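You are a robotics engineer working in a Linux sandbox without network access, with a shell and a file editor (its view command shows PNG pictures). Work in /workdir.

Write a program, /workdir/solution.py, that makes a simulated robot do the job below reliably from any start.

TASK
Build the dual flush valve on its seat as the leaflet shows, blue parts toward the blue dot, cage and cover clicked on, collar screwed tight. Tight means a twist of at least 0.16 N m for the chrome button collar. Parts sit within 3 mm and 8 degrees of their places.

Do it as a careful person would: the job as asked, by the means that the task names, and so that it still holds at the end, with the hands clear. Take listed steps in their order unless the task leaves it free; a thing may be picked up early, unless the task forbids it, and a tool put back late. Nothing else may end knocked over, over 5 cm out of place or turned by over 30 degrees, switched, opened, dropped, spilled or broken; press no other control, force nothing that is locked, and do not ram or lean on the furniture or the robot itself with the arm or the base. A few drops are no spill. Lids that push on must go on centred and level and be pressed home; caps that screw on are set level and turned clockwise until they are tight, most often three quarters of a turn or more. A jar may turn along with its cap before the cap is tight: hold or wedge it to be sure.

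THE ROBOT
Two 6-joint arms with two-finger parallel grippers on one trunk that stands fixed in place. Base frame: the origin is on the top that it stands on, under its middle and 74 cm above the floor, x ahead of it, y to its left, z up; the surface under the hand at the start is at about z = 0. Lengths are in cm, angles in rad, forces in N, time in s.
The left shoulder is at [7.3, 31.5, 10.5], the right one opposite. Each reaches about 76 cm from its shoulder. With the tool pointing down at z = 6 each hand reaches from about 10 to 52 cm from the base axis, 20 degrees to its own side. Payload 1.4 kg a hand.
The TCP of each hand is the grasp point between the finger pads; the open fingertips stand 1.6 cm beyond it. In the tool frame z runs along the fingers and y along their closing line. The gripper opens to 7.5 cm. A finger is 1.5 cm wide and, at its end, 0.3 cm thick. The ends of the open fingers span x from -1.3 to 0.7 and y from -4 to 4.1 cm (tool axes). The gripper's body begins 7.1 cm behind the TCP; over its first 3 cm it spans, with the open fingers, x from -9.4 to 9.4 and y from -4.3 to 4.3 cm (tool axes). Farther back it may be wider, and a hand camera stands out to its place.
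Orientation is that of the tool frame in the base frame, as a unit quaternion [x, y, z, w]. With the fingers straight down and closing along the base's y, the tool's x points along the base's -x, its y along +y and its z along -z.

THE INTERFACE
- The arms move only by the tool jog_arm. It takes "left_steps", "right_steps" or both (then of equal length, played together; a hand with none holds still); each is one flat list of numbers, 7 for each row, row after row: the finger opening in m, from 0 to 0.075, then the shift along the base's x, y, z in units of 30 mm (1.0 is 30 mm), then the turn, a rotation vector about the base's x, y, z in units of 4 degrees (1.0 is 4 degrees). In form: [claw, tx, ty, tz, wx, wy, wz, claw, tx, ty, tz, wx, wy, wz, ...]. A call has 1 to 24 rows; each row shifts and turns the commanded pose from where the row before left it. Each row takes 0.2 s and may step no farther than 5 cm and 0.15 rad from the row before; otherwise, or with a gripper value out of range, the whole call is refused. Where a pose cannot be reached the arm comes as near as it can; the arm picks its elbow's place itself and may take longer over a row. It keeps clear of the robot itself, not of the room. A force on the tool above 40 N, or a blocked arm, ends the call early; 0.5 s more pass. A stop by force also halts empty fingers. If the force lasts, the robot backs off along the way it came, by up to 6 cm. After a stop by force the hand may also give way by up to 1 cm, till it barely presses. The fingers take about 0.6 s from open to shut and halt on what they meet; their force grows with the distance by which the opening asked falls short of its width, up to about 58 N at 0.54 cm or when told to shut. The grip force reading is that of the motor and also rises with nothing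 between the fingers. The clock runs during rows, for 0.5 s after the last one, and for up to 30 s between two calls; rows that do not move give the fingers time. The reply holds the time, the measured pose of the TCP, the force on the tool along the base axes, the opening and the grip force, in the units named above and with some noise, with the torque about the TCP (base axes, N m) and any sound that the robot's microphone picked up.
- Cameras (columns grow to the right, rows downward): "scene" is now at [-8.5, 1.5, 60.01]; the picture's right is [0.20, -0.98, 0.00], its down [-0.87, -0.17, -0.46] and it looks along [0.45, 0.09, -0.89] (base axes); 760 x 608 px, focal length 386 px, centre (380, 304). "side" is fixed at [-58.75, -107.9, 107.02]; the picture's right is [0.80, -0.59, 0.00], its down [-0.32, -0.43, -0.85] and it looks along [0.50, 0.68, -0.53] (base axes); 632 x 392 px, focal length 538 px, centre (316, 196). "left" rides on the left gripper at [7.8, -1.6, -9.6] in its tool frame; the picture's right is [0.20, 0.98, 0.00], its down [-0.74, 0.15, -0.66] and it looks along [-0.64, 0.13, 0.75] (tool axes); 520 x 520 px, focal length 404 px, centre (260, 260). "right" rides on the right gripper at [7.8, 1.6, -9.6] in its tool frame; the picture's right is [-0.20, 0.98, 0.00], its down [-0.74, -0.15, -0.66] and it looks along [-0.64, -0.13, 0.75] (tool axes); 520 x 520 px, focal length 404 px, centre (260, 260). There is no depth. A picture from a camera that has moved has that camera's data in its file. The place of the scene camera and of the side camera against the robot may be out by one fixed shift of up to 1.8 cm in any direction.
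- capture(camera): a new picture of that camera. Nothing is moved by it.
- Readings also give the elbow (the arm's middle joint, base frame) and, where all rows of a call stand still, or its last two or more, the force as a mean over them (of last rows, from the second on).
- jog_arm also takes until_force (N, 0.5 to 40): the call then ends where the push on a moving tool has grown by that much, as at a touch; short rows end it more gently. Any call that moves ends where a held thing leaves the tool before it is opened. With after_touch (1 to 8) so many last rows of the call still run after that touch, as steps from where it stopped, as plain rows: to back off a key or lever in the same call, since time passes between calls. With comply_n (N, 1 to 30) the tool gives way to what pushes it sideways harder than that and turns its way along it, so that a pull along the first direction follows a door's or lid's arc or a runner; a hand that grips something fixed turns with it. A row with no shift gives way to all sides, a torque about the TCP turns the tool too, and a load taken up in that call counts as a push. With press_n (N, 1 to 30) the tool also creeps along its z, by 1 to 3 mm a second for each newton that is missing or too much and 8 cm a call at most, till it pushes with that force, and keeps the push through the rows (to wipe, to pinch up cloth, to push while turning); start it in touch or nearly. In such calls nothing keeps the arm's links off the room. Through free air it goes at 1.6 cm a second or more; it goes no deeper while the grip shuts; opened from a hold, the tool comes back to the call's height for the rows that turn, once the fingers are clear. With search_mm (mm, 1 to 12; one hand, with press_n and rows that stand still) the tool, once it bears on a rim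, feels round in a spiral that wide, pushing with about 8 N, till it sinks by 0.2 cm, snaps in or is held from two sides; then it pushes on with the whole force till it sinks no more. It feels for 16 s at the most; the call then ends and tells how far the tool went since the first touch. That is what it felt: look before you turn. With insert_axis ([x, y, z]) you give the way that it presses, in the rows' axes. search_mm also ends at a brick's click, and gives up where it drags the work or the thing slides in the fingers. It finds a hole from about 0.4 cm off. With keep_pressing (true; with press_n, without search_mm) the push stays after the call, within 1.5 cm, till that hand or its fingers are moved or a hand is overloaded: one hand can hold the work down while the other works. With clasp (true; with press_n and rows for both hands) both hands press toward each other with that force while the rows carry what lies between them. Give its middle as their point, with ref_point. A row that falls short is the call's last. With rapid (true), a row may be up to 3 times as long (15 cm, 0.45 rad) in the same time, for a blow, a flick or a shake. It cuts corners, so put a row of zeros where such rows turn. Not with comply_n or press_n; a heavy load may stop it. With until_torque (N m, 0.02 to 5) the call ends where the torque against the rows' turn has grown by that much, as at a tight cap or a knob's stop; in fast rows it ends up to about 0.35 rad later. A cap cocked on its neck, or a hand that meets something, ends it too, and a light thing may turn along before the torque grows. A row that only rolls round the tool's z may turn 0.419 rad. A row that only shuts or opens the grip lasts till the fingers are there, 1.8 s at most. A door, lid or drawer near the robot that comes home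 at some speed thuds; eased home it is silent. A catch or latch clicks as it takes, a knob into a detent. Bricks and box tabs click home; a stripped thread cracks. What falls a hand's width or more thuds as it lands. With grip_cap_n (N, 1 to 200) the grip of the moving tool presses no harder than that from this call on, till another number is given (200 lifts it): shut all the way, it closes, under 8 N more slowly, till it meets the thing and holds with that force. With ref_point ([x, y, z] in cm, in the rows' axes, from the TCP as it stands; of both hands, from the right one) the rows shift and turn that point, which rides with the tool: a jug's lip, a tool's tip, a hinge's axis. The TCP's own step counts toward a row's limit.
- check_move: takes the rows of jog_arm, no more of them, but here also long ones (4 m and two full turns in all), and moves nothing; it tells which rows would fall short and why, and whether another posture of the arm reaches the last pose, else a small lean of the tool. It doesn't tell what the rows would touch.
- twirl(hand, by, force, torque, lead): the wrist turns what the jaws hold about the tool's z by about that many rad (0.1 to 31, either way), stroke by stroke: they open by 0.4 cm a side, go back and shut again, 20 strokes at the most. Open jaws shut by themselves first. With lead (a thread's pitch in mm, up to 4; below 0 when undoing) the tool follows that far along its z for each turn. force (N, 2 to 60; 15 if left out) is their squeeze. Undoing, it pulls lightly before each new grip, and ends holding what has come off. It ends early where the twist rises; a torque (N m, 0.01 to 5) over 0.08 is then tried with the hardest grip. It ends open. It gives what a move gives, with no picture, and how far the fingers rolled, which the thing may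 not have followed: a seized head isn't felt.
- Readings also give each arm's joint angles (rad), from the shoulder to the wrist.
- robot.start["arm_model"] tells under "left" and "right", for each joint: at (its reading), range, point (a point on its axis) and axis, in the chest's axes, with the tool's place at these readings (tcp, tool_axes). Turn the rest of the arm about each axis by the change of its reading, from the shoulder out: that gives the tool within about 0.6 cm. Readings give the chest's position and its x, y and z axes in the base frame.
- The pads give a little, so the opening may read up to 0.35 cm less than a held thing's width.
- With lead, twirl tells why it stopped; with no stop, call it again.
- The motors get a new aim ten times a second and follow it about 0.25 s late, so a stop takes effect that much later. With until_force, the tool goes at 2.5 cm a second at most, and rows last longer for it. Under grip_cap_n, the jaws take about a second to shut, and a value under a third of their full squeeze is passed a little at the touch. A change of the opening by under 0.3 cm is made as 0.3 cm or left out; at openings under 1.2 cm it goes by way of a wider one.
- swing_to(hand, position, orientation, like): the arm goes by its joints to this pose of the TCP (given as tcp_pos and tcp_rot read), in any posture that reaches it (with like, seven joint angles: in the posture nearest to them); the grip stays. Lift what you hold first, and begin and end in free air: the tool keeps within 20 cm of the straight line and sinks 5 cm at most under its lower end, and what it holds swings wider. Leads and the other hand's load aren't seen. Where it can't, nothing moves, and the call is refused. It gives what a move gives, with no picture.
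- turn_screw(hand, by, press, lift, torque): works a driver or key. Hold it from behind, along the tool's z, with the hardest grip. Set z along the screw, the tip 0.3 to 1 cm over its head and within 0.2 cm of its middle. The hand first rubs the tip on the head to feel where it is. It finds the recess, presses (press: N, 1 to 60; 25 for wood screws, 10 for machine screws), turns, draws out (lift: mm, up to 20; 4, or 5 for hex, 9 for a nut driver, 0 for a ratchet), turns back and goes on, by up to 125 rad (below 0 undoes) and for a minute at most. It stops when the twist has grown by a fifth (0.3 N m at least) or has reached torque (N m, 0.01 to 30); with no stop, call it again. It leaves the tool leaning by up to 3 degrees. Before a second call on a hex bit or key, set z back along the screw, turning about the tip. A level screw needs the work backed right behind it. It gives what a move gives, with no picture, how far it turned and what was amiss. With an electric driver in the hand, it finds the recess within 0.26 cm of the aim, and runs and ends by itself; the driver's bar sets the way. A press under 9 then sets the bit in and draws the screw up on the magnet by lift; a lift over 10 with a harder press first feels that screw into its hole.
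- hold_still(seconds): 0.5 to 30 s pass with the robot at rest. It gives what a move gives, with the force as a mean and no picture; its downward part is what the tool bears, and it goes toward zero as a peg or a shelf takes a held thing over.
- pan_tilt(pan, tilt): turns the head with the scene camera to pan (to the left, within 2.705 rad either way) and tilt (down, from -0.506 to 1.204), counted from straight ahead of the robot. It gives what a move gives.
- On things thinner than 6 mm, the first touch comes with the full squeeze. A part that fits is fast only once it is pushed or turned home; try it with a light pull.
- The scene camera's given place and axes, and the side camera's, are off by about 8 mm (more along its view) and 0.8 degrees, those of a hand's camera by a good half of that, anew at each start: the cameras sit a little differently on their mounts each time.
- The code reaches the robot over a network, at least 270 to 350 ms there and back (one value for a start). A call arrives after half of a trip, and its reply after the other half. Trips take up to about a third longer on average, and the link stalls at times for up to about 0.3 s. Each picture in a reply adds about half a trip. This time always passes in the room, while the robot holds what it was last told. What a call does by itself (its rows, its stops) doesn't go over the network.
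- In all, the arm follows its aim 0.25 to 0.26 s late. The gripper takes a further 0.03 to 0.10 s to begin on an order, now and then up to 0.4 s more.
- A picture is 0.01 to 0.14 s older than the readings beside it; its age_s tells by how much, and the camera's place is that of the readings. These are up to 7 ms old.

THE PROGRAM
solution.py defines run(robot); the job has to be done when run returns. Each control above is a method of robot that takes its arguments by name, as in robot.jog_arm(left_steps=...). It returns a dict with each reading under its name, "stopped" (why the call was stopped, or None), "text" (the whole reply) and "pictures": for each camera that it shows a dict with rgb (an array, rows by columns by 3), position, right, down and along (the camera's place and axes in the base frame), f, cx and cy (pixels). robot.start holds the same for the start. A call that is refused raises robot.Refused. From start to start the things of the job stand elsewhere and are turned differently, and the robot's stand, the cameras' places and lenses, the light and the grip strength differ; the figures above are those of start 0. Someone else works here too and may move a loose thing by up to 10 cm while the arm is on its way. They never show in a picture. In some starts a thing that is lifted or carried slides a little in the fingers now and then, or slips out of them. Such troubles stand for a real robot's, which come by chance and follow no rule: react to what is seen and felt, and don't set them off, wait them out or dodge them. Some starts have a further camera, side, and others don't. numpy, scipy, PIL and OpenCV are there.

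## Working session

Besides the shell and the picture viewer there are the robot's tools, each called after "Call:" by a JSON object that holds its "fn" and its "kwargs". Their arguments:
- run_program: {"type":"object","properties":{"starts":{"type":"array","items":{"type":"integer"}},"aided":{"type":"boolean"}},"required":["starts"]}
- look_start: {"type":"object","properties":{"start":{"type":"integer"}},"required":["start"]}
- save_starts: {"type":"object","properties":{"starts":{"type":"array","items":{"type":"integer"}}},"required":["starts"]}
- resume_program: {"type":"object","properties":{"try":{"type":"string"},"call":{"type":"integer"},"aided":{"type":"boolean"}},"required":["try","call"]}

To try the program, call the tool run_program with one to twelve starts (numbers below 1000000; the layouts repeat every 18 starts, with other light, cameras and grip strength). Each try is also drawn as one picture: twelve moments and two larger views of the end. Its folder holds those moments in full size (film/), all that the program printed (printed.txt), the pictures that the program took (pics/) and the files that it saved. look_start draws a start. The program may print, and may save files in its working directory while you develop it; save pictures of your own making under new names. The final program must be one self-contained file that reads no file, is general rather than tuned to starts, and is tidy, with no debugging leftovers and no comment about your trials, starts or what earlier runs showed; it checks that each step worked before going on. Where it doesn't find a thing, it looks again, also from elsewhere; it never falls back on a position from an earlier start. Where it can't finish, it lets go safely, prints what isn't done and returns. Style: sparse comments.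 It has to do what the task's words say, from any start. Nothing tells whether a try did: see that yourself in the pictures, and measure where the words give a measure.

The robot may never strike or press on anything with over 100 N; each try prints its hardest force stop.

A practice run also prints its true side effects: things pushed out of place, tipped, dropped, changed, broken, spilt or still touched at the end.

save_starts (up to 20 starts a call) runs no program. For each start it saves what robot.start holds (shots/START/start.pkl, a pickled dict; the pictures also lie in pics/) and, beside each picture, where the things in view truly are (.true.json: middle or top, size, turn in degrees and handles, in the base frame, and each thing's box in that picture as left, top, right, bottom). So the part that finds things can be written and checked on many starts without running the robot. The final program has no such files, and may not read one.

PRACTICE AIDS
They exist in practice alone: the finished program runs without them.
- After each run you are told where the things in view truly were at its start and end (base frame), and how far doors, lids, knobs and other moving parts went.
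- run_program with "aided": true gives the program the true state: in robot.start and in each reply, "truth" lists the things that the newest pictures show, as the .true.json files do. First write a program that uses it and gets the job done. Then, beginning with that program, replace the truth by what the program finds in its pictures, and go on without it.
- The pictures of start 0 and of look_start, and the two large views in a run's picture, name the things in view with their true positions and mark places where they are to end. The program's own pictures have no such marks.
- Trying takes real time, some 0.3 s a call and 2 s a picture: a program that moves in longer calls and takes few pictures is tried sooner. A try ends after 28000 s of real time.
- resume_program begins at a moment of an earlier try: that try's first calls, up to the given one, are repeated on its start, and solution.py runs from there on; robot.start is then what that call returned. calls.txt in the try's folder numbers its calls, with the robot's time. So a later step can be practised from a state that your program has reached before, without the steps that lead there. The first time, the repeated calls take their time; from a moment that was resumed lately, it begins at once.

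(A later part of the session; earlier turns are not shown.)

```bash
cd /workdir && ls && wc -l src/*.py dev/*.py && cat src/a_geom.py src/b_shape.py src/c_parts.py
```

```text
dev
pics
runs
shots
solution.py
src
start0
v
   112 src/a_geom.py
   158 src/b_shape.py
   160 src/c_parts.py
   237 src/d_fit.py
   106 src/e_kin.py
   185 src/f_find.py
   134 src/g_arm.py
   135 src/h_world.py
   244 src/i_look.py
   158 src/j_plan.py
   113 src/k_job.py
    47 dev/base0.py
    36 dev/bot0.py
    13 dev/build.py
   143 dev/debug.py
    56 dev/ex1.py
    21 dev/ex2.py
    25 dev/ex3.py
    17 dev/ex4.py
    44 dev/ex5.py
    26 dev/k0.py
    76 dev/lib.py
    77 dev/models.py
    18 dev/mont.py
    12 dev/show.py
    12 dev/t1.py
     8 dev/t10.py
    11 dev/t11.py
    27 dev/t12.py
    22 dev/t13.py
    20 dev/t14.py
    30 dev/t15.py
    11 dev/t16.py
    21 dev/t17.py
    10 dev/t18.py
    33 dev/t19.py
    23 dev/t2.py
     6 dev/t3.py
    11 dev/t4.py
    18 dev/t5.py
    44 dev/t6.py
     3 dev/t6h.py
    28 dev/t7.py
    12 dev/t8.py
    65 dev/t9.py
  2768 total
"""Builds the dual flush valve with two arms, guided by 3D models fitted to the pictures. Lengths in cm."""
from functools import lru_cache

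import cv2
import numpy as np
from scipy.optimize import least_squares
from scipy.spatial import ConvexHull

cv2.setNumThreads(1)
PI = np.pi
DEG = PI / 180
UP = np.array([0.0, 0.0, 1.0])


# ---------------------------------------------------------------- geometry

def rot(w):
    return cv2.Rodrigues(np.asarray(w, float))[0]


def rotvec(R):
    v = np.array([R[2, 1] - R[1, 2], R[0, 2] - R[2, 0], R[1, 0] - R[0, 1]]) / 2
    s, c = norm(v), (R[0, 0] + R[1, 1] + R[2, 2] - 1) / 2
    if s > 1e-6:
        return v * (np.arctan2(s, c) / s)
    return v if c > 0 else cv2.Rodrigues(np.ascontiguousarray(R))[0].ravel()


def axis_turn(i, angle):
    R = np.zeros(np.shape(angle) + (3, 3))
    j, k = (i + 1) % 3, (i + 2) % 3
    R[..., i, i] = 1
    R[..., j, j] = R[..., k, k] = np.cos(angle)
    R[..., k, j] = np.sin(angle)
    R[..., j, k] = -R[..., k, j]
    return R


def rx(angle):
    return axis_turn(0, angle)


def ry(angle):
    return axis_turn(1, angle)


def rz(angle):
    return axis_turn(2, angle)


def pose(R=np.eye(3), p=(0, 0, 0)):
    T = np.zeros(np.broadcast_shapes(np.shape(R)[:-2], np.shape(p)[:-1]) + (4, 4))
    T[..., :3, :3], T[..., :3, 3], T[..., 3, 3] = R, p, 1
    return T


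def shift(x=0.0, y=0.0, z=0.0):
    return pose(p=np.stack(np.broadcast_arrays(x, y, z), -1))


def inv(T):
    R = np.swapaxes(T[..., :3, :3], -1, -2)
    return pose(R, -(R @ T[..., :3, 3:])[..., 0])


def move(T, P):
    """Points P (3 or n x 3) carried by the pose or poses T."""
    P = np.asarray(P, float)
    return P @ np.swapaxes(T[..., :3, :3], -1, -2) + (T[..., None, :3, 3] if P.ndim > 1 else T[..., :3, 3])


def nudge(T, d):
    """T shifted by d[:3] and turned about its own origin by d[3:], in base axes."""
    return pose(rot(d[3:]) @ T[:3, :3], T[:3, 3] + d[:3])


def gap(A, B):
    """The nudge that takes A to B."""
    return np.concatenate([B[:3, 3] - A[:3, 3], rotvec(B[:3, :3] @ A[:3, :3].T)])


def norm(v):
    return float(np.sqrt(np.dot(v, v)))


def unit(v):
    v = np.asarray(v, float)
    return v / (np.linalg.norm(v, axis=-1, keepdims=True) + 1e-12)


def wrap(a, period=2 * PI):
    return (a + period / 2) % period - period / 2


def yaw_of(T):
    return np.arctan2(T[..., 1, 0], T[..., 0, 0])


def lean_of(T):
    return np.arccos(np.clip(T[..., 2, 2], -1, 1))


def turn_onto(a, b):
    v = np.cross(a, b)
    return rot(unit(v) * np.arctan2(norm(v), np.dot(a, b)))


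def quat_matrix(q):
    q = unit(q) * (1 if q[3] >= 0 else -1)
    return rot(unit(q[:3]) * 2 * np.arctan2(norm(q[:3]), q[3]))


# ---------------------------------------------------------------- solid models

TABLE, WOOD, WHITE, GREY, BLACK, RED, GREEN, BLUE, CHROME, STEEL, FINGER = range(11)
# log(R/G), log(G/B) and log brightness of each material in a picture balanced on the table
TINT = np.array([[0.35, 0.28, 0.0], [0.29, 0.45, 0.3], [0.1, 0.1, 0.68], [0.09, 0.09, 0.25], [0.12, 0.1, -0.7],
                 [1.02, 0.28, -0.3], [-0.46, 0.9, -0.05], [-0.38, -0.5, -0.15], [0.2, 0.18, 0.0], [0.12, 0.1, 0.1],
                 [0.13, 0.12, -0.6]])


class Shape:
    """A solid made of turned profiles and convex blocks; it can be hit by rays and lists its edges."""

    def __init__(self):
        self.cones, self.flats, self.blocks, self.rings, self.lines = [], [], [], [], []

    def turned(self, material, profile, at=(0.0, 0.0)):
        """profile: (radius, height) corners, with the solid on the left going along it."""
        for (r0, z0), (r1, z1) in zip(profile, profile[1:]):
            (self.flats if z0 == z1 else self.cones).append([*at, r0, z0, r1, z1, material])
        self.rings += [[*at, r, z] for r, z in dict.fromkeys(profile) if r > 0]
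        return self

    def disc(self, material, at, r, z):
        return self.turned(material, [(r, z + 0.004), (0, z + 0.004)], at)

    def block(self, material, bottom, top):
        """A convex block between two matching polygons."""
        bottom, top = np.array(bottom, float), np.array(top, float)
        planes = ConvexHull(np.vstack([bottom, top])).equations
        self.blocks.append((planes[np.unique(planes.round(5) + 0.0, axis=0, return_index=True)[1]], material))
        for ends in ((bottom, np.roll(bottom, 1, 0)), (top, np.roll(top, 1, 0)), (bottom, top)):
            self.lines += list(zip(*ends))
        return self

    def prism(self, material, outline, z0, z1):
        return self.block(material, [(*p, z0) for p in outline], [(*p, z1) for p in outline])

    def box(self, material, x0, x1, y0, y1, z0, z1):
        return self.prism(material, [(x0, y0), (x1, y0), (x1, y1), (x0, y1)], z0, z1)

    def done(self, step=0.3):
        self.step = step
        self.cones, self.flats = (np.array(a, float).reshape(-1, 7) for a in (self.cones, self.flats))
        points, tangents = [], []
        for x, y, r, z in self.rings:
            n = int(np.clip(2 * PI * round(r, 1) / step, 12, 72))
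            a = (np.arange(n) + 0.5) * 2 * PI / n
            points.append(np.c_[x + r * np.cos(a), y + r * np.sin(a), np.full(n, z)])
            tangents.append(np.c_[-np.sin(a), np.cos(a), np.zeros(n)] * 2 * PI * r / n)
        for a, b in self.lines:
            n = max(1, int(round(norm(b - a), 1) / step + 0.37))
            points.append(a + np.outer((np.arange(n) + 0.5) / n, b - a))
            tangents.append(np.tile((b - a) / n, (n, 1)))
        self.points, self.tangents = np.vstack(points), np.vstack(tangents)
        low, high = self.points.min(0), self.points.max(0)
        self.middle = (low + high) / 2
        self.radius = np.linalg.norm(self.points - self.middle, axis=1).max() + 0.2
        counts = [max(1, int(round(abs(c[5] - c[3]), 1) / step + 0.37)) for c in self.cones]
        self.wall = np.repeat(np.arange(len(counts)), counts).astype(int)
        self.wall_at = np.concatenate([(np.arange(n) + 0.5) / n for n in counts] + [[]])
        self.wall_step = 1 / np.repeat(counts, counts).astype(float)
        if self.blocks:
            most = max(len(p) for p, _ in self.blocks)
            self.planes = np.array([p[np.arange(most) % len(p)] for p, _ in self.blocks])
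            self.block_material = np.array([m for _, m in self.blocks])
        return self

    def edges(self, eye):
        """Points on the creases and on the outlines seen from eye, with their spacing along the edge."""
        x, y, r0, z0, r1, z1, _ = self.cones[self.wall].T
        ex, ey = eye[0] - x, eye[1] - y
        c = (r0 + (r1 - r0) / (z1 - z0) * (eye[2] - z0)) / (np.hypot(ex, ey) + 1e-9)
        r, z = r0 + (r1 - r0) * self.wall_at, z0 + (z1 - z0) * self.wall_at
        points, tangents = [self.points], [self.tangents]
        for side in (-1, 1):
            a = np.arctan2(ey, ex) + side * np.arccos(np.clip(c, -1, 1))
            points.append(np.c_[x + r * np.cos(a), y + r * np.sin(a), z])
            along = np.c_[(r1 - r0) * np.cos(a), (r1 - r0) * np.sin(a), z1 - z0]
            tangents.append(along * (self.wall_step * (np.abs(c) < 1))[:, None])
        return np.vstack(points), np.vstack(tangents)

    def distance(self, P):
        """About how far points P lie outside the solid, taking its bores as filled."""
        d = np.full(len(P), np.inf)
        for x, y, r0, z0, r1, z1, _ in self.cones[self.cones[:, 5] > self.cones[:, 3]]:
            out, over = np.hypot(P[:, 0] - x, P[:, 1] - y) - max(r0, r1), np.abs(P[:, 2] - (z0 + z1) / 2) - (z1 - z0) / 2
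            d = np.minimum(d, np.where((out > 0) & (over > 0), np.hypot(out, over), np.maximum(out, over)))
        for planes, _ in self.blocks:
            d = np.minimum(d, (P @ planes[:, :3].T + planes[:, 3]).max(1))
        return d

    def hit(self, eye, rays):
        """Distance, material and normal where each unit ray first meets the solid."""
        rows = np.arange(len(rays))
        dist, material, normal = np.full(len(rays), np.inf), np.zeros(len(rays), int), np.zeros((len(rays), 3))
        dx, dy, dz = rays.T[:, :, None]

        def keep(t, materials, normal_at):
            k = t.argmin(1)
            m = t[rows, k] < dist
            dist[m], material[m] = t[rows, k][m], materials[k[m]]
            normal[m] = normal_at(m, k[m], eye + rays[m] * dist[m, None])

        with np.errstate(all="ignore"):
            if len(self.cones):
                x, y, r0, z0, r1, z1, m = self.cones.T
                slope, ox, oy = (r1 - r0) / (z1 - z0), eye[0] - x, eye[1] - y
                rho = r0 + slope * (eye[2] - z0)
                a = dx * dx + dy * dy - (slope * dz) ** 2
                b = ox * dx + oy * dy - slope * rho * dz
                t = (-b - np.sign(z1 - z0) * np.sqrt(b * b - a * (ox * ox + oy * oy - rho * rho))) / a
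                s = (eye[2] - z0 + t * dz) / (z1 - z0)
                keep(np.where((s >= 0) & (s <= 1) & (t > 0), t, np.inf), m,
                     lambda _, k, p: unit(np.c_[unit(p[:, :2] - self.cones[k, :2]), -slope[k]])
                     * np.sign(z1 - z0)[k, None])
            if len(self.flats):
                x, y, r0, z, r1, _, m = self.flats.T
                t = (z - eye[2]) / dz
                rr = (eye[0] - x + t * dx) ** 2 + (eye[1] - y + t * dy) ** 2
                keep(np.where(((rr - r0 * r0) * (rr - r1 * r1) <= 0) & (t > 0), t, np.inf), m,
                     lambda _, k, p: np.outer(np.sign(r0 - r1)[k], UP))
            if self.blocks:
                facing = (rays @ self.planes[..., :3].reshape(-1, 3).T).reshape(len(rays), *self.planes.shape[:2])
                t = -(self.planes[..., :3] @ eye + self.planes[..., 3]) / facing
                entry = np.where(facing < 0, t, -np.inf)
                near, far = entry.max(2), np.where(facing >= 0, t, np.inf).min(2)
                keep(np.where((near < far) & (near > 0), near, np.inf), self.block_material,
                     lambda m, k, p: self.planes[k, entry[rows[m], k].argmax(1), :3])
        return dist, material, normal


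class Body:
    """A shape at a pose in the base frame."""

    def __init__(self, shape, T):
        self.shape, self.T = shape, T

    def middle(self):
        return move(self.T, self.shape.middle)


def cast(bodies, eye, rays):
    """Distance, material, normal and body index where rays first meet the bodies or else the table."""
    dist, material = np.full(len(rays), 1e3), np.full(len(rays), TABLE)
    normal, owner = np.tile(UP, (len(rays), 1)), np.full(len(rays), -1)
    for i, body in enumerate(bodies):
        to = body.middle() - eye
        ahead = rays @ to
        k = np.flatnonzero((to @ to - ahead ** 2 < body.shape.radius ** 2) & (ahead > -body.shape.radius))
        for part in np.array_split(k, len(k) // 4000 + 1) if len(k) else ():
            R = body.T[:3, :3]
            t, m, n = body.shape.hit((eye - body.T[:3, 3]) @ R, rays[part] @ R)
            closer = t < dist[part]
            j = part[closer]
            dist[j], material[j], normal[j], owner[j] = t[closer], m[closer], n[closer] @ R.T, i
    return dist, material, normal, owner


def ring(material, inner, outer, height, bevel=0.0, mouth=0.0):
    """A ring with bevelled outer corners and a bevelled bore."""
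    profile = [(inner + mouth, 0), (outer - bevel, 0), (outer, bevel), (outer, height - bevel), (outer - bevel, height),
               (inner + mouth, height), (inner, height - mouth), (inner, mouth), (inner + mouth, 0)]
    return Shape().turned(material, [p for p, before in zip(profile, [None] + profile) if p != before])


def seat_shape():
    s = Shape().box(WOOD, -8.2, 8.2, -5.2, 5.2, 0, 1.2).turned(WHITE, [(3.9, 1.2), (3.9, 2.4), (0, 2.4)])
    s.turned(WHITE, [(2.95, 2.4), (2.95, 2.65), (2.8, 2.8), (2.6, 2.8), (2.45, 2.65), (2.45, 2.4)])
    s.disc(BLACK, (0, 0), 1.17, 2.4)
    for a in (-1, 1):
        s.box(WHITE, 3 * a, 6.2 * a, -1.28, 1.28, 1.2, 2.398).disc(BLUE if a > 0 else GREEN, (7.2 * a, 0), 0.68, 1.2)
        for b in (-1, 1):
            s.box(WHITE, 4.4 * a, 6 * a, 0.85 * b, 1.28 * b, 2.4, 2.95).disc(STEEL, (7.5 * a, 4.5 * b), 0.33, 1.2)
    return s.done(0.4)


def stand_shape():
    s = Shape().box(WOOD, -4.2, 4.2, -1.8, 1.8, 0, 0.6)
    for a in (-1, 1):
        s.turned(WOOD, [(0.7, 0.6), (0.7, 2), (0.4, 2), (0.4, 0.6)], (2.1 * a, 0))
        for b in (-1, 1):
            s.disc(STEEL, (3.5 * a, 1.1 * b), 0.33, 0.6)
    return s.done(0.25)


def nest_shape():
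    s = Shape().box(WOOD, -2.5, 2.5, -2.5, 2.5, 0, 0.6)
    return s.turned(WOOD, [(1.7, 0.6), (1.7, 1.3), (1.1, 1.3), (1.1, 0.6)]).done()


def leaflet_shape():
    foot = [(-9.65, -21, 0), (9.65, -21, 0), (9.65, 21, 0), (-9.65, 21, 0)]
    return Shape().block(WHITE, foot, [(5.5, -21, 26.4), (5.8, -21, 26.4), (5.8, 21, 26.4), (5.5, 21, 26.4)]).done(1)


def tube_shape():
    return Shape().turned(GREY, [(0.78, 0), (1, 0), (1, 0.7), (2.1, 0.7), (2.1, 1), (2, 1.1), (1.09, 1.1), (1.09, 7.7),
                                 (0.99, 7.8), (0.78, 7.8), (0.78, 0)]).done()


def cage_shape():
    s = ring(WHITE, 3.02, 3.5, 0.9).turned(WHITE, [(2.58, 3.4), (2.8, 3.4), (2.8, 8.8), (2.58, 8.8), (2.58, 3.4)])
    for a in (-1, 1):
        s.box(WHITE, 3.3 * a, 6 * a, -0.78, 0.78, 0.002, 0.898)
        s.turned(BLUE if a > 0 else GREEN, [(0.7, 0.9), (0.7, 2.96), (0.3, 2.96), (0.3, 10.3), (0.2, 10.4), (0, 10.4)],
                 (5 * a, 0))
    for k in range(4):
        ends = [[(r0, -0.5, z), (r1, -0.5, z), (r1, 0.5, z), (r0, 0.5, z)] for r0, r1, z in ((3.05, 3.47, 0.8), (2.48, 2.9, 3.7))]
        s.block(WHITE, *(np.array(ends) @ rz(PI / 4 + k * PI / 2).T))
    return s.done(0.35)


def cover_shape():
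    s = Shape().turned(GREY, [(0, 0), (2.8, 0), (2.8, 0.8), (2.7, 0.9), (2.4, 0.9), (2.4, 2.15), (2.25, 2.3), (2.08, 2.3),
                              (2.08, 0.8), (0, 0.8)])
    for a in (-1, 1):
        s.turned(GREY, [(0.64, 0.8), (0.64, 2.4), (0.45, 2.4), (0.33, 2.28), (0.33, 0.8)], (a, 0))
        s.box(GREY, 2.6 * a, 4.55 * a, -0.6, 0.6, 0.002, 0.818)
        s.turned(GREY, [(0.32, 0), (0.8, 0), (0.8, 0.82), (0.32, 0.82), (0.32, 0)], (5 * a, 0))
    return s.done(0.25)


def collar_shape():
    return Shape().turned(CHROME, [(2.5, 0), (2.85, 0), (2.85, 1.5), (2.8, 1.5), (2.8, 3.25), (2.65, 3.4), (2.25, 3.4),
                                   (2.13, 3.28), (2.13, 1.4), (2.5, 1.4), (2.5, 0)]).done()


def rod_shape(colour):
    return Shape().turned(colour, [(0, 0), (0.22, 0), (0.29, 0.08), (0.29, 3.72), (0.22, 3.8), (0, 3.8)]).done(0.2)


def button_shape(colour):
    a = np.linspace(-1, 1, 13) * np.arccos(0.08 / 2.045)
    return Shape().prism(WHITE, 2.045 * np.c_[np.cos(a), np.sin(a)], 0, 2.2).disc(colour, (1.03, 0), 0.58, 2.2).done(0.25)


@lru_cache(maxsize=None)
def jaws_shape(width):
    """Both fingers, in tool axes."""
    levels = [(1.6, -0.3, 0.28), (1.2, -0.8, 0.38), (-1.02, -2.96, 0.76), (-3.33, -4.95, 1.71), (-5.12, -8.15, 2.45)]
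    s = Shape()
    for side in (-1, 1):
        sections = [[(x, side * (y + width / 2), z) for x, y in ((0.72, lean), (far, lean), (far, back), (0.72, back))]
                    for z, far, back in levels for lean in [0.053 * (1.6 - z) - 0.04]]
        for a, b in zip(sections, sections[1:]):
            s.block(FINGER, a, b)
    return s.done(0.25)


class Thing(Body):
    """Something on the table; T is where it is believed to be, give or take doubt, or None.

    turns: how many turns about its axis look alike (0: all). lies: how else than upright it may rest.
    """

    def __init__(self, name, shape, colour, turns, lies=()):
        super().__init__(shape, None)
        self.name, self.colour, self.turns, self.doubt = name, colour, turns, 0.0
        self.rests = []
        for R in (np.eye(3), *lies):
            middle = R @ shape.middle
            self.rests.append(pose(R, (-middle[0], -middle[1], -(shape.points @ R[2]).min())))
        self.usual, self.not_at = self.rests[0], []

    def alike(self):
        """The turns about its axis that leave it looking the same."""
        return pose(rz(np.arange(self.turns or 24) * 2 * PI / (self.turns or 24)))

    def spun_like(self, T, like):
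        """T turned about the thing's axis, as far as that leaves it looking the same, to be nearest to like."""
        M = T[:3, :3].T @ like[:3, :3]
        angle = np.arctan2(M[1, 0] - M[0, 1], M[0, 0] + M[1, 1])
        return T @ pose(rz(angle - (wrap(angle, 2 * PI / self.turns) if self.turns else 0)))

    def at_rest(self, T):
        """The pose in which it comes to rest if it is let go at T."""
        poses = T @ self.alike()
        _, i, k = min((norm(P[2, :3] - R[2, :3]), i, k) for i, P in enumerate(poses) for k, R in enumerate(self.rests))
        M = poses[i, :3, :3] @ self.rests[k][:3, :3].T
        yaw = np.arctan2(M[1, 0] - M[0, 1], M[0, 0] + M[1, 1])
        return pose(rz(yaw), move(T, self.shape.middle) * [1, 1, 0]) @ self.rests[k]


class Part(Thing):
    """A part of the valve.

    It belongs at goal in the frame of base, and may touch from entry above there. The jaws take it across width,
    at one of the heights holds, with the force squeeze; it clicks or seats under the force push.
    """

    def __init__(self, name, shape, colour, turns, lies, base, goal, entry, width, holds, squeeze, push=0.0):
        super().__init__(name, shape, colour, turns, lies)
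        self.base, self.goal, self.entry, self.push = base, goal, entry, push
        self.width, self.holds, self.squeeze = width, holds, squeeze
        self.fitted, self.failed, self.last_seen = False, [], None

    def home(self):
        return self.base.T @ self.goal


def valve_parts(seat):
    """The parts in the leaflet's order; the seat's x axis points to the blue dot."""
    side, over = [rx(PI / 2)], [rx(PI)]
    washer = Part("washer", ring(RED, 1.1, 2.4, 1.0, 0.1, 0.1).done(), RED, 0, [], seat, shift(z=2.4), 0.55, 4.8, [0.8], 6)
    tube = Part("lift tube", tube_shape(), GREY, 0, [rx(98.5 * DEG)], washer, shift(z=0.3), 0.7, 2.18, [6.6, 4.0], 20)
    cage = Part("cage", cage_shape(), WHITE, 1, [rx(-95 * DEG), rx(95 * DEG)], seat, shift(z=2.4), 8.1, 5.6, [7.8, 6.8, 5.4],
                45, 22)
    cage.usual = cage.rests[1]
    floats = [Part(f"{name} float", ring(colour, 0.34, r, h, 0.2, 0.15).done(0.25), colour, 0, side, cage, shift(x, 0, 2.96),
                   7.44, 2 * r, [h - 0.9, h / 2], 15) for name, colour, r, h, x in (("blue", BLUE, 1.8, 4.2, 5), ("green", GREEN, 1.5, 2.6, -5))]
    cover = Part("cover", cover_shape(), GREY, 2, over, cage, shift(z=8.8), 1.6, 4.8, [1.7], 45, 22)
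    colours = (("blue", BLUE, 0), ("green", GREEN, PI))
    rods = [Part(f"{name} push rod", rod_shape(colour), colour, 0, side, cover, pose(rz(yaw)) @ shift(1, 0, -0.7), 3.1, 0.58,
                 [3.1, 1.9], 15) for name, colour, yaw in colours]
    collar = Part("collar", collar_shape(), CHROME, 0, side + over, cover, shift(z=0.9), 2.2, 5.6, [2.4], 25)
    buttons = [Part(f"{name} button", button_shape(colour), WHITE, 1, over + [ry(PI / 2), ry(-PI / 2)], cover,
                    pose(rz(yaw), (0, 0, 3.1)), 1.2, 1.97, [1.75], 15) for name, colour, yaw in colours]
    return [washer, tube, cage, *floats, cover, *rods, collar, *buttons]
```

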